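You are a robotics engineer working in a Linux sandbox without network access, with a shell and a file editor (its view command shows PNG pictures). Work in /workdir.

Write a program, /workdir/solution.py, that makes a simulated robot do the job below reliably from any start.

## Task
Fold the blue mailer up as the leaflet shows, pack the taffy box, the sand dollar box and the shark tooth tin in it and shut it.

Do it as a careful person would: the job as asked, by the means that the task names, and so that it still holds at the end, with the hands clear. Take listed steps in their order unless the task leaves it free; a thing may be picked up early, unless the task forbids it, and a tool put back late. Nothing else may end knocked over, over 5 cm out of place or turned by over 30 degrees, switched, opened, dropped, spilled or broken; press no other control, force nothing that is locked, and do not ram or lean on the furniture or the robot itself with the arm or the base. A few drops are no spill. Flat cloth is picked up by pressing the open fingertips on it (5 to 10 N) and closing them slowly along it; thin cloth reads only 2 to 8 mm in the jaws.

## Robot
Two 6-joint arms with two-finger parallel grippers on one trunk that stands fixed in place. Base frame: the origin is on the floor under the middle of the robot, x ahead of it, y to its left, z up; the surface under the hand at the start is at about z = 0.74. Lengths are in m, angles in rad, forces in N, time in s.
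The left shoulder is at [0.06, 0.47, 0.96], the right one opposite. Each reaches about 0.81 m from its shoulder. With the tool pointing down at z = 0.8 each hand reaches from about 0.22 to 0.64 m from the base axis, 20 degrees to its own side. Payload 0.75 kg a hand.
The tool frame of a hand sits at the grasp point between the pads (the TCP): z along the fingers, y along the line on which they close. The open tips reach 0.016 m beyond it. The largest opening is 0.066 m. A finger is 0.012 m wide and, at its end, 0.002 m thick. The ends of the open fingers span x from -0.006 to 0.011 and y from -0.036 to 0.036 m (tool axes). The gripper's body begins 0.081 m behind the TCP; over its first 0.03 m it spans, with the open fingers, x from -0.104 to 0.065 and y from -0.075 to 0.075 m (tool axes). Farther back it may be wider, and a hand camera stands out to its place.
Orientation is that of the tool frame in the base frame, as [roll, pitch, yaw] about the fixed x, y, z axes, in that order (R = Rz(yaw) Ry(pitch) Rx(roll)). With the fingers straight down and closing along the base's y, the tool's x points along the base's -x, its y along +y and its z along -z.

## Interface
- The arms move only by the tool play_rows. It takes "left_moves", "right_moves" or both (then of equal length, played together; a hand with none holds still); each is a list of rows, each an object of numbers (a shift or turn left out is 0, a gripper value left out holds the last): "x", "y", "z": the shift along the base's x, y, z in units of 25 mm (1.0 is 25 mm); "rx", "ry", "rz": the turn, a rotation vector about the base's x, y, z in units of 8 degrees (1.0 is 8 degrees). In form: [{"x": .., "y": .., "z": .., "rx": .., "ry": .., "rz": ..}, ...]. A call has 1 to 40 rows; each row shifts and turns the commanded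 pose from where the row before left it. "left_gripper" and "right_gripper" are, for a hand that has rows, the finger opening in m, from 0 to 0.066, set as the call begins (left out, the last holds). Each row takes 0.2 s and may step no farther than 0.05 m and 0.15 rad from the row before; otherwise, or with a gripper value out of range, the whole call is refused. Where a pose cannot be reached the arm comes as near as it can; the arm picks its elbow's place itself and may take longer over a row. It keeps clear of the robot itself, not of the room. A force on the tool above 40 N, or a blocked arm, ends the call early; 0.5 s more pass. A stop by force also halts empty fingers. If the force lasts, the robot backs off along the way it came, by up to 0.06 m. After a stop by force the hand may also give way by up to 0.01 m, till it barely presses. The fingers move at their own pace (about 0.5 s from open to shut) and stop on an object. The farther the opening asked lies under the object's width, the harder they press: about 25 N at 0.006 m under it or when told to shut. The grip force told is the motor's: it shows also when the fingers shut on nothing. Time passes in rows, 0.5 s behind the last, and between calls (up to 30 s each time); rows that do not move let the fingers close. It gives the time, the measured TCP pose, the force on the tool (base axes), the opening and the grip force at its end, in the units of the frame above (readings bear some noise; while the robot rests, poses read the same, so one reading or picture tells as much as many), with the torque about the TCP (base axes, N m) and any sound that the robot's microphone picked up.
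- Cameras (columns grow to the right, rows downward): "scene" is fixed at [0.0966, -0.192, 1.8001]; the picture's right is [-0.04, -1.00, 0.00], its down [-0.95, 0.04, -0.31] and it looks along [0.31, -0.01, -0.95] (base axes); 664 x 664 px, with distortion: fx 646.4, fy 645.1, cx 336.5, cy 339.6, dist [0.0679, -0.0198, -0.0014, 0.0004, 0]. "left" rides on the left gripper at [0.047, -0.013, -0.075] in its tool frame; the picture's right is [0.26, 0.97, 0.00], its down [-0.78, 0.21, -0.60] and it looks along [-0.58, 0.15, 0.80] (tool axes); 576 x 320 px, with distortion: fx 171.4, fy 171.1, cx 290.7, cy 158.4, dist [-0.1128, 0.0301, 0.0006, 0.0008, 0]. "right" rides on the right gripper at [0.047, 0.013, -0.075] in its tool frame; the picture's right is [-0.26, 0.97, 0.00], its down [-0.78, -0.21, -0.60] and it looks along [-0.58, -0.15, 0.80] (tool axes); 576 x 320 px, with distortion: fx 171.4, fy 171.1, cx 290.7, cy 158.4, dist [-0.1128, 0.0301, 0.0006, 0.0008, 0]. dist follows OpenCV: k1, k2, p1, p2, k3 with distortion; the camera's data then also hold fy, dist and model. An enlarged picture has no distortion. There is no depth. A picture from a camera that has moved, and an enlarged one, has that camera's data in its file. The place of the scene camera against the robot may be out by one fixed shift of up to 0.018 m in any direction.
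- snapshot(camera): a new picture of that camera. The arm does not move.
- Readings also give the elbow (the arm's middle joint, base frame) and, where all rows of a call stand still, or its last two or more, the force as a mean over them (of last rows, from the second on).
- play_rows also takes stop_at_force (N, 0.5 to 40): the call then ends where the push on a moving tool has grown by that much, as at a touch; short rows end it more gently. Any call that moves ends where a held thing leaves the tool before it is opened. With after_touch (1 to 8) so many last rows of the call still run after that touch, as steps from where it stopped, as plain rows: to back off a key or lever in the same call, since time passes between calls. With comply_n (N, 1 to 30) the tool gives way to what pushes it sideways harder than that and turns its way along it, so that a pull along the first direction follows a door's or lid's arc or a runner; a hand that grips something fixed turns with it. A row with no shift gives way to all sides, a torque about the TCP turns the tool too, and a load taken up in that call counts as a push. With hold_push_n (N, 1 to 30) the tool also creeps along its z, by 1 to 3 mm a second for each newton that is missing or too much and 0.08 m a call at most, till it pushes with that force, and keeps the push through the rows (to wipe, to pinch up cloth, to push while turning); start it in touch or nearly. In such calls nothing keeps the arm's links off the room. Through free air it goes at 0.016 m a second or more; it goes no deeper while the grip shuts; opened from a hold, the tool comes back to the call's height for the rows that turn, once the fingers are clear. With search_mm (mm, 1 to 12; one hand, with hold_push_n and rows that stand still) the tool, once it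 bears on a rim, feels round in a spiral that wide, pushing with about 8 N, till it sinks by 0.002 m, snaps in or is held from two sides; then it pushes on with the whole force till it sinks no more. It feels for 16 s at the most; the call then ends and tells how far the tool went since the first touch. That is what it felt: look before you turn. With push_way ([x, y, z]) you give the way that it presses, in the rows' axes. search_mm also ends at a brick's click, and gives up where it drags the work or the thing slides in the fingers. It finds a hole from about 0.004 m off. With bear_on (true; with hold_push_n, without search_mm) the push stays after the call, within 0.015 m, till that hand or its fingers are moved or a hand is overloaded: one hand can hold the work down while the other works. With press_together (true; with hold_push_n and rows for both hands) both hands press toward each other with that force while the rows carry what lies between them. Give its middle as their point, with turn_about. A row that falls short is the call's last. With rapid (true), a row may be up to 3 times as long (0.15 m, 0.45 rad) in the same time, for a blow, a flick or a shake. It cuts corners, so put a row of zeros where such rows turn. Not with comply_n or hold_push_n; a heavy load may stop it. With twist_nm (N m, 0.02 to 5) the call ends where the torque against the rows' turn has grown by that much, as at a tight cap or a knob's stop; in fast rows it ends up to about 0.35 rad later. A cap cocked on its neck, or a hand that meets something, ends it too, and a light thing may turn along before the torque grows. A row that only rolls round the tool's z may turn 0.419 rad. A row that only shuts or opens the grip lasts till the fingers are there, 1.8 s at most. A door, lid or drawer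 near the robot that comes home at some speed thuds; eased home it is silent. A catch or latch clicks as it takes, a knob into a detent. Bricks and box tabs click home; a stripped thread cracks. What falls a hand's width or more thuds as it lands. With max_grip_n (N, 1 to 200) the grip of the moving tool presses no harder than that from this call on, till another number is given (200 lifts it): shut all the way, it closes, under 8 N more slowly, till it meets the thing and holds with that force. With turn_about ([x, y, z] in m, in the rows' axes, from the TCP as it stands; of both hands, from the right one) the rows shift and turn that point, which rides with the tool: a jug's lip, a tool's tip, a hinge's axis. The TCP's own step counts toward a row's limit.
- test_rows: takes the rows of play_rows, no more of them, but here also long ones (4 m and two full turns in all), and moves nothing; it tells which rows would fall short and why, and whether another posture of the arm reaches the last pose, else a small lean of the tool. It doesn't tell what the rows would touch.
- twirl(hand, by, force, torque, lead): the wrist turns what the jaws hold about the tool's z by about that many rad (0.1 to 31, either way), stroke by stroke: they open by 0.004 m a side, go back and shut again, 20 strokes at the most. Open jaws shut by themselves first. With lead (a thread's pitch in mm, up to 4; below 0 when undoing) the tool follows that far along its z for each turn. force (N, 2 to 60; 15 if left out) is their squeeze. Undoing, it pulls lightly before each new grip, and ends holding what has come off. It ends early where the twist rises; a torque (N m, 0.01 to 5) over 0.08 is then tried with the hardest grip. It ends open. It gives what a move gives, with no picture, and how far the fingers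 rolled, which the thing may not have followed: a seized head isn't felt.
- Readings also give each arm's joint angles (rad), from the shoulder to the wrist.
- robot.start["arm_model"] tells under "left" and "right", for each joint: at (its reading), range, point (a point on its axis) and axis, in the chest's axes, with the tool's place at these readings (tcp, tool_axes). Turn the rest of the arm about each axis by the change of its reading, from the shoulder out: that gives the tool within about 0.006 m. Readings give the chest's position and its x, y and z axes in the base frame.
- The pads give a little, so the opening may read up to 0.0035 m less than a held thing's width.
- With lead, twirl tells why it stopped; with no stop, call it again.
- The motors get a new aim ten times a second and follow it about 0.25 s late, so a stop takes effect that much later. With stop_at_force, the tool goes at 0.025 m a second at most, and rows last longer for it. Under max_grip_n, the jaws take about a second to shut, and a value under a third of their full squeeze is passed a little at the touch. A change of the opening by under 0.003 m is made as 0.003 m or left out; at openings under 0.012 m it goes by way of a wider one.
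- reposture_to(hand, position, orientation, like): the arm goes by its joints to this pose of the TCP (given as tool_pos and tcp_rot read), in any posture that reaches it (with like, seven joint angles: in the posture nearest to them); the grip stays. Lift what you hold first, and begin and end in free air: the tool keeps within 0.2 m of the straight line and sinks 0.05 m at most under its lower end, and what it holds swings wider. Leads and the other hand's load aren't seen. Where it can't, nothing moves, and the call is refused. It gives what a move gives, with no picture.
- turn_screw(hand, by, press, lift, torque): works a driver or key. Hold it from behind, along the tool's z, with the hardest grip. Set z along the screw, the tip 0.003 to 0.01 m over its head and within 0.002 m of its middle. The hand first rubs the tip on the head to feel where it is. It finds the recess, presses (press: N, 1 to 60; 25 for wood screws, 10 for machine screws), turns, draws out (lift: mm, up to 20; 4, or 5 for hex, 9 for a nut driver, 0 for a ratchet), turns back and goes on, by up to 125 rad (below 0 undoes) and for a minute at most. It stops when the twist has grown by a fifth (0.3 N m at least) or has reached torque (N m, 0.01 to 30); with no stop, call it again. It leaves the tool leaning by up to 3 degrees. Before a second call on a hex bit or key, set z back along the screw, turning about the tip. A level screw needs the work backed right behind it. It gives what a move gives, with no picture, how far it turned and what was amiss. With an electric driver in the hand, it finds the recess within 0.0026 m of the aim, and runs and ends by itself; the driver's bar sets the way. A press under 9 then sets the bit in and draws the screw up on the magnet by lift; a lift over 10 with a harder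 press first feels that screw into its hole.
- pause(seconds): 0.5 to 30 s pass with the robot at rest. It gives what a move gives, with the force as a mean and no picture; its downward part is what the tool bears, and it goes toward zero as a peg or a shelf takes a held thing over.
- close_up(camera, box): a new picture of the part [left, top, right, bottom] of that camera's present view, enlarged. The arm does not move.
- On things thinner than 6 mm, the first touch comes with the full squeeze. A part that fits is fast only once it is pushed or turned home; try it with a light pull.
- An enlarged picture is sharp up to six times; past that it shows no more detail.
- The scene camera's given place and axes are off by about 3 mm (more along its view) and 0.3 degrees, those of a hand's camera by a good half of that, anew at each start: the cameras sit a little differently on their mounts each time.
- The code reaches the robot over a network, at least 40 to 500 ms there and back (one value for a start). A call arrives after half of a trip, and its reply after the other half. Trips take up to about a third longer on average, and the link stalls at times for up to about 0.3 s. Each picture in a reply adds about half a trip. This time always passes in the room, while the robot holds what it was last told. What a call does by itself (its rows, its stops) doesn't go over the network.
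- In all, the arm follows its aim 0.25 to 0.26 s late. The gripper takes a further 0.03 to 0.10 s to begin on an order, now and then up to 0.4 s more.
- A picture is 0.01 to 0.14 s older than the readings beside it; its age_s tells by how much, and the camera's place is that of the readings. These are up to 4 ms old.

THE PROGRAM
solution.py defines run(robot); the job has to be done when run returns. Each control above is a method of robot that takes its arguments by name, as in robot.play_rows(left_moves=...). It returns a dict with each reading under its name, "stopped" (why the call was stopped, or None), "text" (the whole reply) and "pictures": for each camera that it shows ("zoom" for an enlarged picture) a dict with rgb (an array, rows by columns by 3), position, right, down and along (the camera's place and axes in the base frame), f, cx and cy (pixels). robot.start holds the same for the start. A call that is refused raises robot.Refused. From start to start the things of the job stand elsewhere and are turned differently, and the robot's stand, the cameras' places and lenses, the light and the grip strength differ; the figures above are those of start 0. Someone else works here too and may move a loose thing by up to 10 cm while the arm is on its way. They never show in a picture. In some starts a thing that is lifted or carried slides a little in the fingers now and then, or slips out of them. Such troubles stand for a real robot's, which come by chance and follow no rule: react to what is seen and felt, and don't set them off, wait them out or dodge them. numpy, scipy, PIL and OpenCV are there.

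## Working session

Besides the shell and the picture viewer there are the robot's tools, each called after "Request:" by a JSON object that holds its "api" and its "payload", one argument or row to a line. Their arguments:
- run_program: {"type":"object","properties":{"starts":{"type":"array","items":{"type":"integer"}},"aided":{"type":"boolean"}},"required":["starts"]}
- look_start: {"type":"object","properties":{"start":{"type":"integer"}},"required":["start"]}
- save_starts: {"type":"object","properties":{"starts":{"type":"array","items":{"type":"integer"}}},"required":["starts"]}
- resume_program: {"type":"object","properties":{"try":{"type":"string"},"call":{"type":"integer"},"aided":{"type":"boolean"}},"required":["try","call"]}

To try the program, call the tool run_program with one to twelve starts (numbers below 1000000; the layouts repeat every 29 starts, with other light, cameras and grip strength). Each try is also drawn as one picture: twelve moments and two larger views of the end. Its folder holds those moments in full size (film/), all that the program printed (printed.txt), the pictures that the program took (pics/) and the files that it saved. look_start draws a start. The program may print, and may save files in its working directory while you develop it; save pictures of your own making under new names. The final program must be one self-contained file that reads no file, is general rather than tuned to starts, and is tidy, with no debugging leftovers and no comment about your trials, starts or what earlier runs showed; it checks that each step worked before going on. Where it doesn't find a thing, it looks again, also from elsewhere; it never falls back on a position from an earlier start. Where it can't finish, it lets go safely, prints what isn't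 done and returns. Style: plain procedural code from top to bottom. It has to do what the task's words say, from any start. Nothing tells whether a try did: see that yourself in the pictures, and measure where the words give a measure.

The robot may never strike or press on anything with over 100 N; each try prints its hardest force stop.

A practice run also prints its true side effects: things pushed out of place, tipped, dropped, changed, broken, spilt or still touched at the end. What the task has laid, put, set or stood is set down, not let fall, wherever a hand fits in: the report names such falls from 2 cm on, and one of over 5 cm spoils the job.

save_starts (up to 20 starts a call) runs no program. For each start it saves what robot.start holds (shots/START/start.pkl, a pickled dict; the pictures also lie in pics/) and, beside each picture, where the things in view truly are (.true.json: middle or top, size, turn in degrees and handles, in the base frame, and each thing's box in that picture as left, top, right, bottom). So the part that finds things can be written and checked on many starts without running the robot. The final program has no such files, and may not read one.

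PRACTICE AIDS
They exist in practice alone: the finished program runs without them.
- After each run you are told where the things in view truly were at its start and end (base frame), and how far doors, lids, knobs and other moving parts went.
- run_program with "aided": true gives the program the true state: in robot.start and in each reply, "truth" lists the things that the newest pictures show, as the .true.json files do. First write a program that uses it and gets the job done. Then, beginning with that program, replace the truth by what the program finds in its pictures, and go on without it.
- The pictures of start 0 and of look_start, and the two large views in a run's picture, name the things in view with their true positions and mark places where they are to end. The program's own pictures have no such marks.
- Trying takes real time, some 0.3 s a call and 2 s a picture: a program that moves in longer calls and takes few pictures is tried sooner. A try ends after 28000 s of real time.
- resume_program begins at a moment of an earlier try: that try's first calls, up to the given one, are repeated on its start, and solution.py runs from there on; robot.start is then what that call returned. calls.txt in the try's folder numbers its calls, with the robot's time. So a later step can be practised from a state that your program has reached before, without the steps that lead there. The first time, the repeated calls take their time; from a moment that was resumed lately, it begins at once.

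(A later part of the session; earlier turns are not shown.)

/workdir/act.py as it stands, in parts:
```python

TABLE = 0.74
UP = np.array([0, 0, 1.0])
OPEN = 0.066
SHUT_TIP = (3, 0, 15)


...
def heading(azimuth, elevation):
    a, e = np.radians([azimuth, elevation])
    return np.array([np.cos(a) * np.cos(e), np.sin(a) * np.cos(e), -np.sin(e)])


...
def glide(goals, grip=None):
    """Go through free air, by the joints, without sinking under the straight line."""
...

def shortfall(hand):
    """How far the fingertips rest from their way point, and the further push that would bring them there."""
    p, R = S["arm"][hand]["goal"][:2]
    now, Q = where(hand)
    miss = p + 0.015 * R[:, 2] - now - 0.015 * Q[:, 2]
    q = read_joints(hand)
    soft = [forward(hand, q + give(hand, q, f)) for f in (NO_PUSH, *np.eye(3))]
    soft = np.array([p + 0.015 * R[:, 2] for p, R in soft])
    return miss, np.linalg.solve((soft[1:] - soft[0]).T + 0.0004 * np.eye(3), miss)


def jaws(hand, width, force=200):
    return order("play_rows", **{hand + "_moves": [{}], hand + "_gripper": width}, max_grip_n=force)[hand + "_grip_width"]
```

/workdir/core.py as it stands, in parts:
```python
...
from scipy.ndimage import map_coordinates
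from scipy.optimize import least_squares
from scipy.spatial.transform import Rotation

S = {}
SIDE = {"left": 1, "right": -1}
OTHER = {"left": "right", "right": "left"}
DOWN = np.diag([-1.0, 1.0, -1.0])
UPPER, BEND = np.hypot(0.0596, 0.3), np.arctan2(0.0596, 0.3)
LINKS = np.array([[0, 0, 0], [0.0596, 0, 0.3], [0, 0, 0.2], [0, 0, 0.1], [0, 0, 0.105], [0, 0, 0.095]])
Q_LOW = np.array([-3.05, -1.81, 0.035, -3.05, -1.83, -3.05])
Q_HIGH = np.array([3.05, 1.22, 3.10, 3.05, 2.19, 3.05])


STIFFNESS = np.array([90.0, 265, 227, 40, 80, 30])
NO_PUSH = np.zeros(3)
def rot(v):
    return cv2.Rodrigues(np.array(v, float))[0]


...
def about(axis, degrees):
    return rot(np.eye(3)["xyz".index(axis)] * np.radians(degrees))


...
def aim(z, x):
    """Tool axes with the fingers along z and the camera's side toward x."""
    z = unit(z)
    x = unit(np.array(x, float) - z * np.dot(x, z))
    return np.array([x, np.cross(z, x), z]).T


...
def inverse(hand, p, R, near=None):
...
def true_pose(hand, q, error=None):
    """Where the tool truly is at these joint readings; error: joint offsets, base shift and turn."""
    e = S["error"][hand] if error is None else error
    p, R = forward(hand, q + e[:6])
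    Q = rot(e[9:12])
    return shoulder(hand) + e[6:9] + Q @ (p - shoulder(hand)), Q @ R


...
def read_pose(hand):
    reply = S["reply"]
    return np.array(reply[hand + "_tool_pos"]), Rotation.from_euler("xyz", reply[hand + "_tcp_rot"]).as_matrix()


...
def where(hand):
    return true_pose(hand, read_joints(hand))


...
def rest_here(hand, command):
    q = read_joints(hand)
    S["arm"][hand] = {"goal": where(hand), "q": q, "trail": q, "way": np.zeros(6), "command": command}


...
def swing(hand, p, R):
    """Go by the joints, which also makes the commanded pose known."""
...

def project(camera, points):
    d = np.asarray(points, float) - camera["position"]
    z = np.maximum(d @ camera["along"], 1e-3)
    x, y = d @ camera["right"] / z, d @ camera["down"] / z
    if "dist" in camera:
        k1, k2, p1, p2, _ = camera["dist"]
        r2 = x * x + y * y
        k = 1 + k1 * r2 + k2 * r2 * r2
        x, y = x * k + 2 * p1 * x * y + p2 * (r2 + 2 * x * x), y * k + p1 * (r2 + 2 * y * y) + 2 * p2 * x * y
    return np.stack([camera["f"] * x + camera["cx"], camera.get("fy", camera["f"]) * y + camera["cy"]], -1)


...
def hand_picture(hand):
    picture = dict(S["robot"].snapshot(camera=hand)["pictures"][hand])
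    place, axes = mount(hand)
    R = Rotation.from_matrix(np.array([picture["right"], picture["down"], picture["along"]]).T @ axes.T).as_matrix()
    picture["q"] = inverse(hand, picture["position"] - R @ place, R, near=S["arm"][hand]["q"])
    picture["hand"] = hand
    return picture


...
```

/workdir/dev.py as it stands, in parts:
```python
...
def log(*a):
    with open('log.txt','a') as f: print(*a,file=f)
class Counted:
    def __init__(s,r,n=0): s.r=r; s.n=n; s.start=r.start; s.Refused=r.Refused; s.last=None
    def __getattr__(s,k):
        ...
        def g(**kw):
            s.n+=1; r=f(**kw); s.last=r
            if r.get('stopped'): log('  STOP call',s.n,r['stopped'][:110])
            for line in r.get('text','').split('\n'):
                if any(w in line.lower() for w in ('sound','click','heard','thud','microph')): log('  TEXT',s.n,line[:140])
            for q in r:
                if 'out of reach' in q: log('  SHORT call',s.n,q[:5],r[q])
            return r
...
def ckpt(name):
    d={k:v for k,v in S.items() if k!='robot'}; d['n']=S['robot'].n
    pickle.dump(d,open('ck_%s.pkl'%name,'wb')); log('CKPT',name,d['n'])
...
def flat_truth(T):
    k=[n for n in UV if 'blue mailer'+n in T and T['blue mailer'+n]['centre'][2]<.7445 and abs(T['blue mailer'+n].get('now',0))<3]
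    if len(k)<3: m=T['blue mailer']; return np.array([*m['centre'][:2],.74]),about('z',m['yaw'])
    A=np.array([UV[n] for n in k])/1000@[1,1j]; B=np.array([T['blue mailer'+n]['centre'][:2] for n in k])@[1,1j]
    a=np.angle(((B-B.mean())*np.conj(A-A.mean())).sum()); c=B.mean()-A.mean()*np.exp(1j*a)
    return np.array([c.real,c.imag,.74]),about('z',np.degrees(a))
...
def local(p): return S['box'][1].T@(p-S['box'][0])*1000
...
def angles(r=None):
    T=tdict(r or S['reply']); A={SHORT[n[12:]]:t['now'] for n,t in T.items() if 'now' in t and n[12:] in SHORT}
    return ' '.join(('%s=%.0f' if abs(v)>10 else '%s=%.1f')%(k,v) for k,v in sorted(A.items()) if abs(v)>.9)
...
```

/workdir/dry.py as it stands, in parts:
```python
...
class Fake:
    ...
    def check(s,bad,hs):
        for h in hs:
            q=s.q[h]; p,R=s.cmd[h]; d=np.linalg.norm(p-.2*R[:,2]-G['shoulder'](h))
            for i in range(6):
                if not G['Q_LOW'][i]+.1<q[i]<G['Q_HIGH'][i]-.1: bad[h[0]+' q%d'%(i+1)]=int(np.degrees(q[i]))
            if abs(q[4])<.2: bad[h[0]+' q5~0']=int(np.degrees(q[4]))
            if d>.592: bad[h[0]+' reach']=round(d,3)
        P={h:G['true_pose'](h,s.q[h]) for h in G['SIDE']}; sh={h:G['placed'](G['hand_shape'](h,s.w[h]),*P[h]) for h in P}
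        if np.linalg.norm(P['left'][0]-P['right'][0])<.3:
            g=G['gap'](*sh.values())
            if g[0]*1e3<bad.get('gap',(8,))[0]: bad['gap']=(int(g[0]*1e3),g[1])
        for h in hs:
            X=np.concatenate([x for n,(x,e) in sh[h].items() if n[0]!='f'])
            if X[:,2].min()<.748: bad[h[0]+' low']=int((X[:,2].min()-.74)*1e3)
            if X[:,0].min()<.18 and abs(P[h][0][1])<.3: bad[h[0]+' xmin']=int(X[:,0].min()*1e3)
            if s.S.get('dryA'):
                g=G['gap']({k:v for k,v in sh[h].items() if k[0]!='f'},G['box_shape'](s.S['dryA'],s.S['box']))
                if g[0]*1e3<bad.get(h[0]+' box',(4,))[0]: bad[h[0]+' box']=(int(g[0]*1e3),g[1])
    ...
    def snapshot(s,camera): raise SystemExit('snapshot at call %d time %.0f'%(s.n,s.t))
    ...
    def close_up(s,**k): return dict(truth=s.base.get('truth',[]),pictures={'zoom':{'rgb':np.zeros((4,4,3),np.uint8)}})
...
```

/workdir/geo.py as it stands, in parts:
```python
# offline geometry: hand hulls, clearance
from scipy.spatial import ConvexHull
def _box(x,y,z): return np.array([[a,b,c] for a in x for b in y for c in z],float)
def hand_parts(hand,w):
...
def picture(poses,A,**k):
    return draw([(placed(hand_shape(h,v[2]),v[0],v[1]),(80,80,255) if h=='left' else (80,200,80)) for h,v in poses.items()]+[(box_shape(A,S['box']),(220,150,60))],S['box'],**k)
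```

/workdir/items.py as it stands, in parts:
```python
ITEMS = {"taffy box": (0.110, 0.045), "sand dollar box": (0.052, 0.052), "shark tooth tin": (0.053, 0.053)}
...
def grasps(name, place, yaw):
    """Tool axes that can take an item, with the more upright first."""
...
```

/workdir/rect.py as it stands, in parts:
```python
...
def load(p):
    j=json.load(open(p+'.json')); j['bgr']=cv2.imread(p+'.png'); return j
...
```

Request:
{"api": "resume_program", "payload": {
  "try": "047_start219",
  "call": 336,
  "aided": true
}}

```text
start 219: the program ran to its end; ended at 718 s after 38 calls; force stops 0; side effects: none; picture: runs/051_start219/film.png
truly, at the start (base frame, m): blue mailer middle [0.371, -0.011, 0.741], turned -85.0 degrees; taffy box middle [0.487, 0.23, 0.748], turned 107.0 degrees; blue mailer inside top [0.375, -0.011, 0.743], turned -85.0 degrees; sand dollar box middle [0.391, -0.309, 0.748], turned -140.0 degrees; shark tooth tin middle [0.523, -0.211, 0.748], turned 101.0 degrees; blue mailer left wall top middle [0.359, 0.138, 0.741], turned to -0.0 degrees (shut 90.0, open 0.0); blue mailer left outer wall middle [0.362, 0.106, 0.741], turned to -0.0 degrees (shut 90.0, open 0.0); blue mailer left back ear middle [0.441, 0.103, 0.741], turned to 0.0 degrees (shut 90.0, open 0.0); blue mailer left inner wall middle [0.356, 0.17, 0.741], turned to -0.0 degrees (shut 90.0, open 0.0); blue mailer left front ear middle [0.284, 0.089, 0.741], turned to -0.0 degrees (shut 90.0, open 0.0); blue mailer left lid wing middle [0.522, 0.1, 0.741], turned to 0.0 degrees (shut 90.0, open 0.0); blue mailer back wall middle [0.452, -0.004, 0.741], turned to -0.0 degrees (shut 90.0, open 0.0); blue mailer front wall middle [0.292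, -0.018, 0.741], turned to 0.0 degrees (shut 90.0, open 0.0); blue mailer lid middle [0.53, 0.002, 0.741], turned to -0.0 degrees (shut 90.0, open 0.0); blue mailer right front ear middle [0.302, -0.125, 0.741], turned to -0.0 degrees (shut 90.0, open 0.0); blue mailer right wall top middle [0.384, -0.16, 0.741], turned to -0.0 degrees (shut 90.0, open 0.0)
truly, at the end (base frame, m): blue mailer middle [0.378, 0.003, 0.741], turned -91.0 degrees; taffy box middle [0.415, 0.35, 0.748], turned 91.0 degrees; sand dollar box middle [0.373, 0.031, 0.751], turned 90.0 degrees; shark tooth tin middle [0.374, -0.027, 0.751], turned -14.0 degrees; blue mailer left wall top middle [0.379, 0.089, 0.799], turned to 94.8 degrees (shut 90.0, open 0.0); blue mailer right wall top middle [0.377, -0.082, 0.8], turned to 88.2 degrees (shut 90.0, open 0.0); blue mailer left outer wall middle [0.379, 0.092, 0.771], turned to 89.5 degrees (shut 90.0, open 0.0); blue mailer right outer wall middle [0.377, -0.085, 0.771], turned to 89.5 degrees (shut 90.0, open 0.0); blue mailer left inner wall middle [0.379, 0.085, 0.771], turned to 84.5 degrees (shut 90.0, open 0.0); blue mailer left back ear middle [0.408, 0.088, 0.769], turned to 89.4 degrees (shut 90.0, open 0.0); blue mailer left lid wing middle [0.435, 0.076, 0.854], turned to 100.4 degrees (shut 90.0, open 0.0); blue mailer right lid wing middle [0.434, -0.07, 0.854], turned to 100.2 degrees (shut 90.0, open 0.0); blue mailer front wall middle [0.326, 0.004, 0.77], turned to 89.4 degrees (shut 90.0, open 0.0); blue mailer lid middle [0.453, 0.003, 0.844], turned to -26.0 degrees (shut 90.0, open 0.0); blue mailer back wall middle [0.43, 0.003, 0.771], turned to 89.0 degrees (shut 90.0, open 0.0); blue mailer tuck flap middle [0.462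, 0.002, 0.91], turned to 59.8 degrees (shut 90.0, open 0.0)
truly, parts that move: blue mailer left wall top turns from 90 (shut) to 0 (open) degrees: -0 at the start, -0 to 94.8 on the way, 94.8 at the end; blue mailer left outer wall turns from 90 (shut) to 0 (open) degrees: -0 at the start, -0 to 89.5 on the way, 89.5 at the end; blue mailer left back ear turns from 90 (shut) to 0 (open) degrees: 0 at the start, 0 to 89.4 on the way, 89.4 at the end; blue mailer left inner wall turns from 90 (shut) to 0 (open) degrees: -0 at the start, -0 to 84.5 on the way, 84.5 at the end; blue mailer left front ear turns from 90 (shut) to 0 (open) degrees: -0 at the start, -0 to 89.4 on the way, 89.4 at the end; blue mailer left lid wing turns from 90 (shut) to 0 (open) degrees: 0 at the start, 0 to 100.4 on the way, 100.4 at the end; blue mailer back wall turns from 90 (shut) to 0 (open) degrees: -0 at the start, -0 to 89 on the way, 89 at the end; blue mailer front wall turns from 90 (shut) to 0 (open) degrees: 0 at the start, 0 to 89.5 on the way, 89.4 at the end
```

```bash
cd /workdir && ./V 2 600
```

```text
a box d(1 -1 2) yaw 0 tilt 0 Tuck=60 lBE=89 lI=84 lO=90 lT=95 lW=100 rFE=89 rI=91 rO=90 rT=88 rW=100
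taffy box [ -8.  26. 118.   0.  36.  82.]
  gripped l tip [-418.1   41.7    4.1] goal [-419.   42.    5.] F [1. 3. 3.] w 0.0 box(0 0 2 y0 t0) B=89 F=90 Lid=-27 Tuck=60 lO=90 lW=100 rFE=89 rI=91 rO=90 rT=88 rW=100
  over l tip [-0.5 -9.4 26.4] goal [-0. -8. 28.] F [-13.  -9.   4.] w 0.0 box(0 0 2 y0 t0) B=89 F=90 Lid=-27 lBE=89 lI=84 lO=90 lT=95 rFE=89 rI=91 rO=90 rT=88
  down l tip [-0.5 -3.2  5.3] goal [-0. -1.  8.] F [-14. -10.   5.] w 0.0 box(0 0 3 y0 t2) B=89 F=90 Lid=-27 lBE=89 lI=84 lO=90 lT=95 rFE=89 rI=91 rO=90 rT=88
  open l tip [ 0.8 -1.6  7. ] goal [-0. -1.  9.] F [11.  7. -6.] w 6.1 box(0 1 3 y0 t1) B=89 F=90 Lid=-28 lBE=89 lI=84 lO=90 lT=95 rFE=89 rI=91 rO=90 rT=88
  out l tip [-168.7  -50.7   90.3] goal [-170.  -50.   90.] F [ 9.  7. -3.] w 6.1 box(-1 1 2 y-1 t0) F=90 lBE=89 lI=84 lO=90 lT=95 lW=100 rFE=89 rI=91 rO=90 rT=88 rW=100
taffy box (array([-347.,   37.,    8.]), 91.0, 0)
sand dollar box [  7.  21. 130.   1.  36.   6.]
  gripped r tip [435.1 -34.1   5.6] goal [434. -35.   5.] F [-0. -2.  5.] w 50.9 box(-1 1 2 y-1 t0) B=89 F=90 Lid=-27 Tuck=60 lBE=89 lI=84 lO=90 lT=95 lW=100 rFE=89 rT=88
  over r tip [-25.5  -9.9  43.3] goal [-29.  -8.  44.] F [14. -9.  3.] w 50.9 box(-1 1 2 y-1 t0) B=89 F=90 Lid=-27 lBE=89 lI=84 lO=90 lT=95 lW=100 rFE=89 rI=91 rT=88
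  down r tip [-26.6  -3.6  22.8] goal [-29.  -1.  24.] F [10. -8.  4.] w 50.9 box(-1 1 2 y-1 t0) B=89 F=90 Lid=-27 lBE=89 lI=84 lO=90 lT=95 rFE=89 rI=91 rO=90 rT=88
  open r tip [-27.4  -2.4  23.1] goal [-29.  -1.  25.] F [-11.   7.  -7.] w 57.9 box(-1 1 1 y-1 t0) B=89 F=90 Lid=-27 lBE=89 lI=84 lO=90 lT=95 lW=100 rFE=89 rI=91 rT=88
  out r tip [171.2 -50.6  91.1] goal [170. -50.  90.] F [-8.  8. -3.] w 57.9 box(-1 1 1 y-1 t0) F=90 lBE=89 lI=84 lO=90 lT=95 lW=100 rFE=89 rI=91 rO=90 rT=88 rW=100
sand dollar box (array([-28.,  -4.,  11.]), 91.0, 0)
shark tooth tin [  5.  31. 108.   0.  41.   5.]
  gripped r tip [437.8  85.1   5.8] goal [436.  84.   5.] F [ 1. -4.  4.] w 52.0 box(-1 1 1 y-1 t0) B=89 F=90 Lid=-27 Tuck=60 lBE=89 lI=84 lO=90 lT=95 lW=100 rT=88
  over r tip [ 31.3 -10.7  42.5] goal [29. -8. 44.] F [11. -8.  2.] w 52.0 box(-1 1 1 y-1 t0) B=89 F=90 Lid=-27 lI=84 lO=90 lT=95 rFE=89 rI=91 rO=90 rT=88 rW=100
  down r tip [31.4 -4.  21.2] goal [29. -1. 24.] F [10. -8.  3.] w 52.0 box(-1 1 1 y-1 t0) B=89 F=90 Lid=-27 lI=84 lO=90 lT=95 rFE=89 rI=91 rO=90 rT=88 rW=100
  open r tip [31.1 -2.1 22.4] goal [29. -1. 25.] F [-4.  3. -7.] w 59.0 box(0 0 1 y-1 t0) B=89 F=89 Lid=-26 lI=84 lO=90 lT=95 rFE=89 rI=91 rO=90 rT=88 rW=100
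  out r tip [171.5 -50.4  91. ] goal [170. -50.  90.] F [-10.   8.  -4.] w 59.0 box(0 0 1 y-1 t0) F=89 lBE=89 lI=84 lO=90 lT=95 lW=100 rFE=89 rI=91 rO=90 rT=88 rW=100
shark tooth tin (array([30., -4., 11.]), -14.0, 0)
packed box d(0 0 1) yaw -1 tilt 0 F=89 lBE=89 lI=84 lO=90 lT=95 lW=100 rFE=89 rI=91 rO=90 rT=88 rW=100
CKPT Pk 372
```

View /workdir/m0.png

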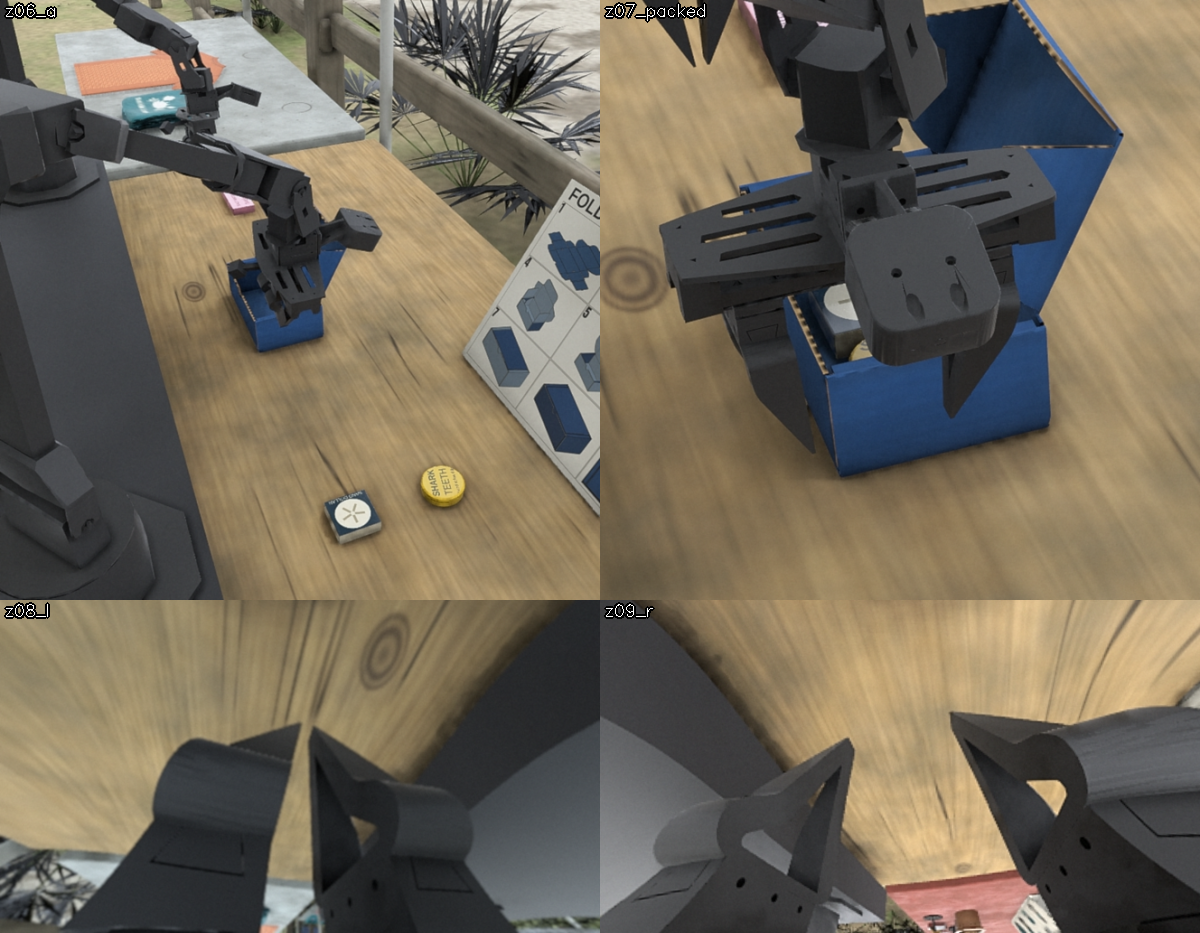

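```bash
cd /workdir && cat > t5.py <<'EOF'
import pickle,json,numpy as np,cv2
exec(open('core.py').read())
ims=[]
xs=np.arange(.85,.05,-.004); ys=np.arange(.6,-.62,-.004); X,Y=np.meshgrid(xs,ys,indexing='ij'); P=np.stack([X,Y,X*0+.74],-1)
for i in list(range(29))+[96]:
    st=pickle.load(open(f'shots/{i}/start.pkl','rb')); c=st['pictures']['scene']; q=project(c,P).astype(np.float32)
    im=cv2.remap(c['rgb'][:,:,::-1],q[...,0],q[...,1],cv2.INTER_LINEAR)
    px=lambda x,y:(int((.6-y)/.004),int((.85-x)/.004))
    for x in (.2,.4,.6): cv2.line(im,px(x,.6),px(x,-.6),(0,255,0),1)
    for y in (-.4,-.2,0,.2,.4): cv2.line(im,px(.85,y),px(.05,y),(0,255,0),1)
    cv2.putText(im,str(i),(3,18),0,.7,(0,0,255),2); ims.append(im)
cv2.imwrite('m0.png',np.vstack([np.hstack(ims[r:r+5]) for r in range(0,30,5)]))
EOF
python3 t5.py
```

```text
(no output)
```

View /workdir/m0.png

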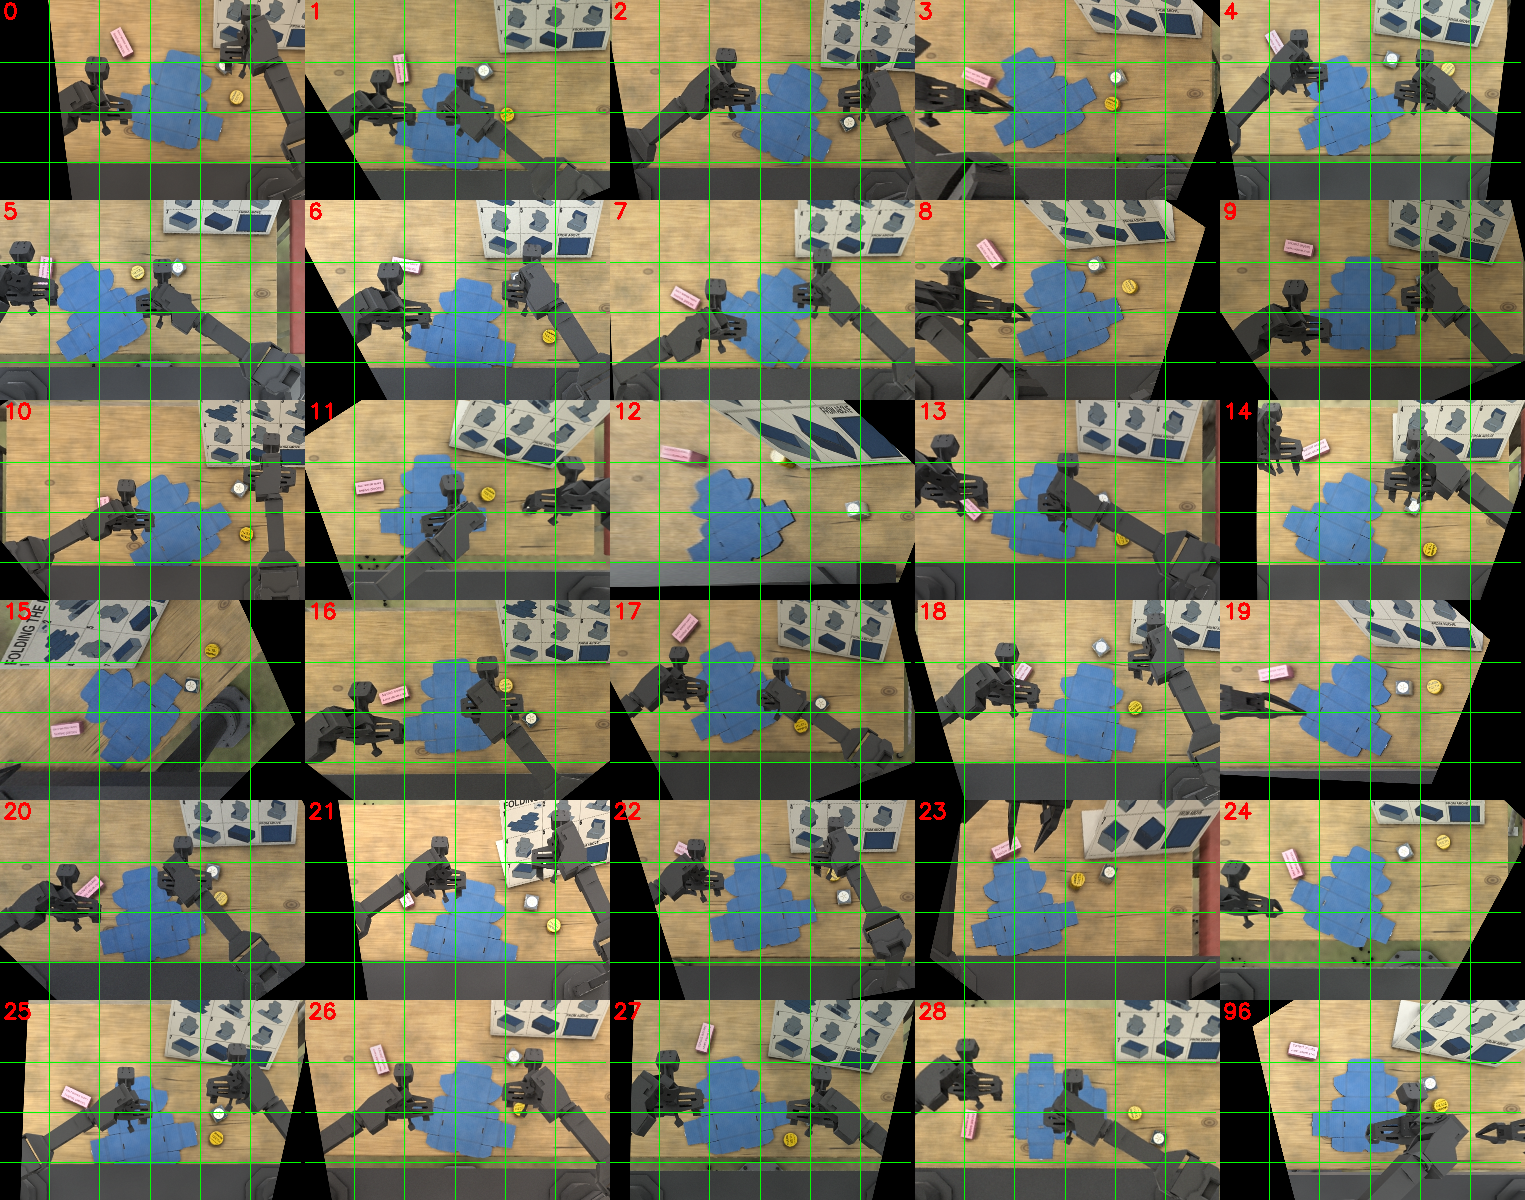

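```bash
cd /workdir && mkdir -p old && cp see.py core.py act.py items.py fold.py lid.py dev.py old/ && python3 - <<'EOF'
s=open('core.py').read()
i=s.index('def project(camera, points):')
s=s[:i].rstrip()+'\n'
s=s.replace("from scipy.optimize import least_squares\n","from scipy.spatial import ConvexHull\n")
s=s.replace("""3.05, 2.19, 3.05])


STIFFNESS""","""3.05, 2.19, 3.05])
STIFFNESS""")
s=s.replace("""Q_LOW = np.array([-3.05, -1.81, 0.035, -3.05, -1.83, -3.05])
Q_HIGH = np.array([3.05, 1.22, 3.10, 3.05, 2.19, 3.05])
""","")
s=s.replace("DOWN = np.diag([-1.0, 1.0, -1.0])\n","TABLE = 0.74\nOPEN = 0.066\nUP = np.array([0, 0, 1.0])\nDOWN = np.diag([-1.0, 1.0, -1.0])\n")
open('core.py','w').write(s)
s=open('act.py').read()
s=s.replace("""TABLE = 0.74
UP = np.array([0, 0, 1.0])
OPEN = 0.066
""","")
i=s.index('def shortfall'); j=s.index('def jaws'); s=s[:i]+s[j:]
open('act.py','w').write('\n\n'+s.lstrip())
EOF
cat > see.py <<'EOF'


def mount(hand):
    """Nominal place and axes of a hand's camera in its tool frame."""
    s = SIDE[hand]
    axes = np.array([[0.2560 * s, 0.9667, 0], [-0.7762, 0.2055 * s, -0.5960], [-0.5761, 0.1528 * s, 0.8030]]).T
    return np.array([0.047, -0.0128 * s, -0.0758]), Rotation.from_matrix(axes).as_matrix()


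def as_view(name, picture):
    """A picture with its camera's data and its maps of blue against the warm tone of the wood."""
    view = dict(picture, name=name, axes=np.array([picture["right"], picture["down"], picture["along"]]).T)
    red, _, blue = np.moveaxis(picture["rgb"].astype(np.float32), 2, 0)
    view["contrast"], view["tone"] = blue - red, (blue - red) / (blue + red + 30)
    view["card"] = np.clip((view["tone"] - 0.14) / 0.1, 0, 1) + np.clip((view["tone"] + 0.06) / 0.08, -1, 0)
    if name in SIDE:
        place, axes = mount(name)
        R = Rotation.from_matrix(view["axes"] @ axes.T).as_matrix()
        view["q"] = inverse(name, view["position"] - R @ place, R, near=S["arm"][name]["q"])
    return view


def hand_view(hand):
    return as_view(hand, S["robot"].snapshot(camera=hand)["pictures"][hand])


def scene_view(centre, width):
    """An enlarged picture of the scene camera, about that wide at that place."""
    scene = S["scene"]
    size = np.array(scene["rgb"].shape[1::-1])
    half = min(size.min() / 2 - 1, width / 2 * scene["f"] / np.linalg.norm(centre - scene["position"]))
    middle = np.clip(project(scene, centre), half, size - half)
    box = [int(k) for k in np.r_[middle - half, middle + half]]
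    return as_view("scene", S["robot"].close_up(camera="scene", box=box)["pictures"]["zoom"])


def corrected(view, error=None):
    """The view with its camera where the calibration puts it."""
    name = view["name"]
    e = S["error"][name] if error is None else error
    if name == "scene":
        return dict(view, position=view["position"] + e[:3], axes=rot(e[3:]) @ view["axes"])
    p, R = true_pose(name, view["q"], e)
    place, axes = mount(name)
    return dict(view, position=p + R @ (place + e[12:15]), axes=R @ rot(e[15:]) @ axes)


def project(view, points):
    d = (points - view["position"]) @ view["axes"]
    z = np.maximum(d[..., 2], 0.35 * np.hypot(d[..., 0], d[..., 1]) + 1e-6)
    x, y = d[..., 0] / z, d[..., 1] / z
    k1, k2, p1, p2 = view.get("dist", np.zeros(4))[:4]
    r2 = x * x + y * y
    k = 1 + k1 * r2 + k2 * r2 * r2
    x, y = x * k + 2 * p1 * x * y + p2 * (r2 + 2 * x * x), y * k + p1 * (r2 + 2 * y * y) + 2 * p2 * x * y
    return np.stack([view["f"] * x + view["cx"], view.get("fy", view["f"]) * y + view["cy"]], -1)


def lookup(image, pixels):
    return map_coordinates(image, [pixels[..., 1], pixels[..., 0]], order=1)


def grid(*ranges):
    return np.stack(np.meshgrid(*ranges, indexing="ij"), -1).reshape(-1, len(ranges))


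def around(middle, reach, step):
    return middle + step * np.arange(-round(reach / step), round(reach / step) + 1)


def best_place(views, marks, places, yaws):
    """The place and yaw at which marks (a map's name, points of a thing, their weight) score highest."""
    best = (-np.inf,)
    for yaw in yaws:
        score = 0
        for key, points, weight in marks:
            spots = np.c_[places, np.full(len(places), TABLE)][:, None] + points @ about("z", yaw).T
            score = score + weight * sum(lookup(view[key], project(view, spots)).mean(1) for view in views)
        best = max(best, (score.max(), *places[score.argmax()], yaw))
    return best[0], np.array([best[1], best[2], TABLE]), best[3]


def draw_blank():
    """The mailer's panels: the panel each hangs on, the way out from its crease, that crease, its outline (mm)."""
    both = lambda half: half + [(-u, v) for u, v in half]
    panels = {"floor": (None, (0, 1), 0, both([(88.3, -51.5), (88.3, 51.5)])),
              "front": ("floor", (0, -1), 51.5, both([(84.8, -109.5), (84.8, -51.5)])),
              "back": ("floor", (0, 1), 51.5, both([(84.8, 51.5), (84.8, 109.5)])),
              "lid": ("back", (0, 1), 109.5, both([(77, 109.5), (77, 209.1)])),
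              "tuck": ("lid", (0, 1), 209.1, both([(72.3, 209.1), (72.3, 239), (70.5, 246.5), (65.7, 254),
                                                   (58, 258.8), (50, 260.3)]))}
    ear = np.array([(84.8, 54.7), (128, 54.7), (131.8, 58.8), (131.8, 91.2), (107, 105.8), (84.8, 107.3)])
    wing = [(77, 112), (92.5, 116.5), (101.5, 123), (109, 131), (119.5, 145), (125.6, 154.5), (125.6, 185), (77, 202.8)]
    for side in SIDE:
        for name, parent, outline in (
                ("front ear", "front", ear * (1, -1)), ("back ear", "back", ear), ("wing", "lid", wing),
                ("outer wall", "floor", [(88.3, -53), (88.3, 53), (146.3, 53), (146.3, -53)]),
                ("wall top", side + " outer wall", [(146.3, -49.3), (146.3, 49.3), (153.1, 49), (153.1, -49)]),
                ("inner wall", side + " wall top", [(153.1, -49), (153.1, 49), (208.8, 45.5), (208.8, -45.5)])):
            panels[side + " " + name] = (parent, (-SIDE[side], 0), outline[0][0], np.array(outline) * (-SIDE[side], 1))
    return {name: (parent, np.array([*out, 0.0]), crease / 1000, ConvexHull(np.array(outline) / 1000))
            for name, (parent, out, crease, outline) in panels.items()}


PANELS = draw_blank()


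def within(hull, points):
    return (points[:, :2] @ hull.equations[:, :2].T + hull.equations[:, 2]).max(1) <= 0


def sample_blank():
    """Points along the panels' edges (panel, point, way out, is a crease) and over their faces (panel, point)."""
    edges, faces = [], []
    spots = grid(around(0, 0.21, 0.02), around(0.07, 0.2, 0.02), [0])
    for k, (_, _, _, hull) in enumerate(PANELS.values()):
        faces += [(k, spot) for spot in spots[within(hull, spots)]]
        for (a, b), line in zip(hull.points[hull.simplices], hull.equations):
            count = int(np.linalg.norm(b - a) / 0.006)
            edges += [(k, np.r_[a + (b - a) * (i + 0.5) / count, 0], np.r_[line[:2], 0]) for i in range(count)]
    panel, point, out = map(np.array, zip(*edges))
    crease = np.any([within(hull, point + 0.0005 * out) for *_, hull in PANELS.values()], 0)
    return (panel, point, out, crease), tuple(map(np.array, zip(*faces)))


EDGES, FACES = sample_blank()


def panel_poses(box, angles):
    """Axes and origin of every panel's middle plane."""
    poses = {None: (box[1], box[0] + 0.0015 * UP)}
    for name, (parent, out, crease, _) in PANELS.items():
        R, origin = poses[parent]
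        Q = R @ rot(np.radians(angles.get(name, 0)) * np.array([out[1], -out[0], 0]))
        poses[name] = Q, origin + (R - Q) @ out * crease
    return tuple(map(np.array, zip(*list(poses.values())[1:])))


def turned(poses, panel, vectors):
    return np.einsum("nij,nj->ni", poses[0][panel], vectors)


def placed(poses, panel, points):
    return turned(poses, panel, points) + poses[1][panel]


def covered(poses, eye, rays):
    """Which rays from the eye meet the mailer."""
    hit = np.zeros(len(rays), bool)
    for R, origin, (*_, hull) in zip(*poses, PANELS.values()):
        start, way = (eye - origin) @ R, rays @ R
        far = -start[2] / (way[:, 2] + 1e-12)
        hit |= (far > 0) & within(hull, start + far[:, None] * way)
    return hit


def match_outline(view, poses, reach):
    """Pair the model's outline against the table with the edges seen within reach (m) of it."""
    panel, point, out, crease = EDGES
    spot, outward, normal = placed(poses, panel, point), turned(poses, panel, out), poses[0][panel][:, :, 2]
    ray = spot - view["position"]
    aside = np.cross(np.cross(outward, normal), ray)
    aside *= (np.sign((aside * outward).sum(1)) / (np.linalg.norm(aside, axis=1) + 1e-12))[:, None]
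    skin = 0.0015 * np.where(crease[:, None], aside, -np.sign((ray * normal).sum(1))[:, None] * normal)
    free = ~covered(poses, view["position"], ray + 0.004 * aside)
    panel, spot, aside, along = panel[free], (spot + skin)[free], aside[free], np.cross(outward, normal)[free]
    pixel = project(view, spot)
    across = (project(view, spot + 0.001 * along) - pixel)[:, ::-1] * (1, -1)
    across /= np.linalg.norm(across, axis=1, keepdims=True) + 1e-12
    per_mm = ((project(view, spot + 0.001 * aside) - pixel) * across).sum(1)
    across, per_mm = across * np.sign(per_mm)[:, None], np.abs(per_mm) + 1e-3
    steps = around(0, 4 + min(45, np.max(per_mm, initial=0) * reach * 1000 + 1), 0.5)
    line = pixel[:, None] + steps[:, None] * across[:, None]
    contrast, card = lookup(view["contrast"], line), lookup(view["card"], line)
    drop = contrast[:, 4:-8] - contrast[:, 8:-4]
    near = np.abs(steps[6:-6]) <= per_mm[:, None] * reach * 1000 + 0.5
    good = (card[:, :-12] > 0.5) & (card[:, 12:] < -0.5) & near & (drop > 10)
    good[:, 1:-1] &= (drop[:, 1:-1] >= drop[:, :-2]) & (drop[:, 1:-1] > drop[:, 2:])
    good[:, [0, -1]] = False
    seen = good.any(1)
    k = (drop * good).argmax(1)[seen]
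    a, b, c = (drop[seen, k + i] for i in (-1, 0, 1))
    offset = steps[6:-6][k] + 0.25 * (a - c) / (a - 2 * b + c)
    panel, across = panel[seen], across[seen]
    point = np.einsum("nji,nj->ni", poses[0][panel], spot[seen] - poses[1][panel])
    return panel, point, pixel[seen] + offset[:, None] * across, across / (0.5 * per_mm[seen, None] + 0.4)


def settle(model, spread, reaches):
    """Adjust a model (numbers -> views and panel poses) till its outline lies on the edges seen."""
    def misses(x):
        views, poses = model(x * spread)
        return np.concatenate([((project(view, placed(poses, panel, point)) - pixel) * scale).sum(1)
                               for view, (panel, point, pixel, scale) in zip(views, matches)])

    x = np.zeros(len(spread))
    for reach in reaches:
        views, poses = model(x * spread)
        matches = [match_outline(view, poses, reach) for view in views]
        miss = misses(x)
        slope = np.array([misses(x + d) - miss for d in 0.01 * np.eye(len(x))]) * 100
        weighted = 0.25 * slope / (1 + (miss / (reach * 300)) ** 2)
        step = -np.linalg.solve(weighted @ slope.T + np.eye(len(x)), weighted @ miss + x)
        x = x + step
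    return x * spread, np.abs(miss + step @ slope), matches


def shifted(box, x):
    return box[0] + (x[0], x[1], 0), about("z", x[2]) @ box[1]


def yaw_of(R):
    return np.degrees(np.arctan2(R[1, 0], R[0, 0]))


def search_mailer(views, centre, reach, yaws):
    """The pose near centre at which the mailer, folded as it is, lies on most blue."""
    points = placed(panel_poses((np.zeros(3), np.eye(3)), S["angles"]), *FACES)
    for step, turn in ((0.025, 15), (0.008, 4)):
        places = grid(around(centre[0], reach, step), around(centre[1], reach, step))
        _, centre, yaw = best_place(views, [("card", points, 1)], places, yaws)
        reach, yaws = step, around(yaw, 12, 4)
    return centre, about("z", yaw)


def calibrate(views, reaches):
    """Find the arms' and the cameras' errors, and the blank's pose, from views of the flat blank."""
    arm = np.r_[np.radians([0.5, 0.7, 0.7, 3, 3, 3]), [0.001] * 3, [0.0035] * 3, [0.002] * 3, [0.0035] * 3]
    spread = np.r_[arm, arm, [0.01] * 3, [0.005] * 3, 0.05, 0.05, 20]
    errors = lambda x: {"left": x[:18], "right": x[18:36], "scene": x[36:42]}
    model = lambda x: ([corrected(view, errors(x)[view["name"]]) for view in views],
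                       panel_poses(shifted(S["box"], x[42:]), {}))
    x, miss, matches = settle(model, spread, reaches)
    S["error"], S["box"] = errors(x), shifted(S["box"], x[42:])
    return miss, matches
EOF
cat > start.py <<'EOF'


def begin(robot):
    S.update(robot=robot, reply=robot.start, arm={}, adrift=set(SIDE), heard=[], angles={},
             error={"left": np.zeros(18), "right": np.zeros(18), "scene": np.zeros(6)})
    S["scene"] = as_view("scene", robot.start["pictures"]["scene"])
    for hand in SIDE:
        rest_here(hand, read_pose(hand))


def lookout(hand, lean=0):
    """High over the hand's own side of the table, with its camera turned toward the middle."""
    s = SIDE[hand]
    R = aim(heading(-90 * s, 90 - lean), (0, s, 0))
    return np.array([0.39, 0.36 * s, 1.16]) + 0.2 * R[:, 2], R


def survey():
    views = []
    for lean in (38, 12, -14):
        glide({hand: lookout(hand, lean) for hand in SIDE}, grip={hand: OPEN for hand in SIDE})
        views += [hand_view(hand) for hand in SIDE]
    return views + [scene_view(np.array([0.42, 0, TABLE]), 0.9)]


def close_views(hand):
    """Views of the flat blank from poses of the hand that are spread widely."""
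    s, random, views = SIDE[hand], np.random.default_rng(1), []
    middle = np.clip(S["box"][0] + S["box"][1] @ (0, 0.04, 0), (0.36, -0.06, 0), (0.4, 0.06, 1))
    while len(views) < 9:
        p = middle + random.uniform((-0.08, 0.04 * s - 0.1, 0.06), (0.08, 0.04 * s + 0.1, 0.13))
        lean = np.radians(random.uniform(0, 40)) * heading(random.uniform(0, 360), 0)
        R = rot(lean) @ about("z", -s * random.uniform(-15, 85)) @ DOWN
        q = inverse(hand, p, R)
        if q[2] > 0.3 and 0.45 < q[4] < 2 and abs(q[3]) < 1.4 and abs(q[5]) < 2.3 and 0.28 < p[0] - 0.2 * R[0, 2] < 0.5:
            glide({hand: (p, R)})
            views.append(hand_view(hand))
    glide({hand: lookout(hand)})
    return views
EOF
cat > t6.py <<'EOF'
import pickle,json,numpy as np,cv2,time
for f in 'core.py act.py see.py start.py'.split(): exec(open(f).read())
class R: pass
for i in list(range(0,29,2)):
    st=pickle.load(open(f'shots/{i}/start.pkl','rb')); r=R(); r.start=st; begin(r)
    views=[corrected(as_view(n,p)) for n,p in st['pictures'].items()]
    T=json.load(open(f'shots/{i}/pics/000_scene.true.json'))['things'][0]
    t=time.time(); c,M=search_mailer(views,np.array([.38,0]),.2,range(-180,180,15)); t=time.time()-t
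    print(i,((c-T['centre'])*1e3).round()[:2],round(yaw_of(M)-T['yaw']),round(t,1))
EOF
python3 t6.py
```

```text
0 [ 0. -5.] -1 0.3
2 [0. 2.] -1 0.3
4 [1. 1.] -1 0.3
6 [ -4. -10.] 1 0.3
8 [ 8. -3.] 1 0.3
10 [-10. -12.] 0 0.3
12 [1. 3.] -1 0.3
14 [ 1. -3.] -1 0.3
16 [9. 2.] -1 0.2
18 [ 6. 10.] 1 0.3
20 [ 6. -6.] -1 0.3
22 [ -5. -13.] 4 0.2
24 [ 2. 14.] 3 0.2
26 [ 0. 12.] 0 0.3
28 [-10.  19.] -360 0.3
```

```bash
cd /workdir && cat >> dev.py <<'EOF'
def slim(v): return {k:x for k,x in v.items() if k not in ('contrast','tone','card') and not (isinstance(x,np.ndarray) and x.dtype==np.float32)}
def keep(name,views,**more):
    S['k']=S.get('k',0)+1
    pickle.dump(dict(views=[slim(v) for v in views],box=S.get('box'),angles=dict(S['angles']),error=dict(S['error']),truth=dict(S['robot'].T),**more),open('v%02d_%s.pkl'%(S['k'],name),'wb'))
def offby():
    T=S['robot'].T
    if 'blue mailer' not in T: return ''
    c,M=flat_truth(T); return 'off (%.1f %.1f) %.1f'%(*(local(c)[:2]),(yaw_of(M)-yaw_of(S['box'][1])+180)%360-180)
EOF
python3 - <<'EOF'
s=open('/workdir/dev.py').read()
s=s.replace("s.Refused=r.Refused; s.last=None","s.Refused=r.Refused; s.last=None; s.T={x['name']:x for x in r.start.get('truth',[])}")
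s=s.replace("s.n+=1; r=f(**kw); s.last=r\n","s.n+=1; r=f(**kw); s.last=r; s.T.update({x['name']:dict(x,n=s.n) for x in r.get('truth',[])})\n")
open('/workdir/dev.py','w').write(s)
s=open('/workdir/dry.py').read()
s=s.replace("G['Q_LOW'][i]","[-3.05,-1.81,0.035,-3.05,-1.83,-3.05][i]").replace("G['Q_HIGH'][i]","[3.05,1.22,3.10,3.05,2.19,3.05][i]")
open('/workdir/dry.py','w').write(s)
EOF
cat > e21.py <<'EOF'
import time
def run(robot):
    begin(Counted(robot)); t0=time.time()
    for h in SIDE: swing(h,*lookout(h,12))
    views=survey(); S['box']=search_mailer([corrected(v) for v in views],np.array([.38,0]),.2,range(-180,180,15)); log('search',offby())
    miss,m=calibrate(views,(.03,.025,.02,.012,.008,.005,.003,.003)); log('cal1',offby(),np.median(miss).round(2),[len(x[0]) for x in m])
    for h in SIDE: views+=close_views(h)
    keep('cal',views)
    miss,m=calibrate(views,(.03,.025,.02,.015,.012,.008,.005,.003,.003)); log('cal2',offby(),np.median(miss).round(2),(miss>1.5).mean().round(3),[len(x[0]) for x in m])
    for h in SIDE: e=S['error'][h]; log(h,np.degrees(e[:6]).round(1),(e[6:9]*1e3).round(1),np.degrees(e[9:12]).round(2),(e[12:15]*1e3).round(1),np.degrees(e[15:]).round(2)); rest_here(h,S['arm'][h]['command'])
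    log('scene',S['error']['scene']*1e3)
    for name in ITEMS:
        t=S['robot'].T.get(name)
        if not t: log('no',name); continue
        g=grasps(name,np.array(t['centre'][:2]),t['yaw'])
        if not g: log('no grasp',name,t['centre']); continue
        _,h,R=g[0]; p=np.r_[t['centre'][:2],TABLE+.005]-R@[.003,0,.015]
        glide({h:(p+.07*UP,R)}); keep(name[:4],[hand_view(h)]); glide({h:lookout(h)}); log(name,h,np.degrees(np.arccos(-R[2,2])).round())
    ckpt('cal'); log('real time',time.time()-t0)
EOF
./mk core.py dev.py see.py act.py start.py items.py e21.py
```

```text
(no output)
```

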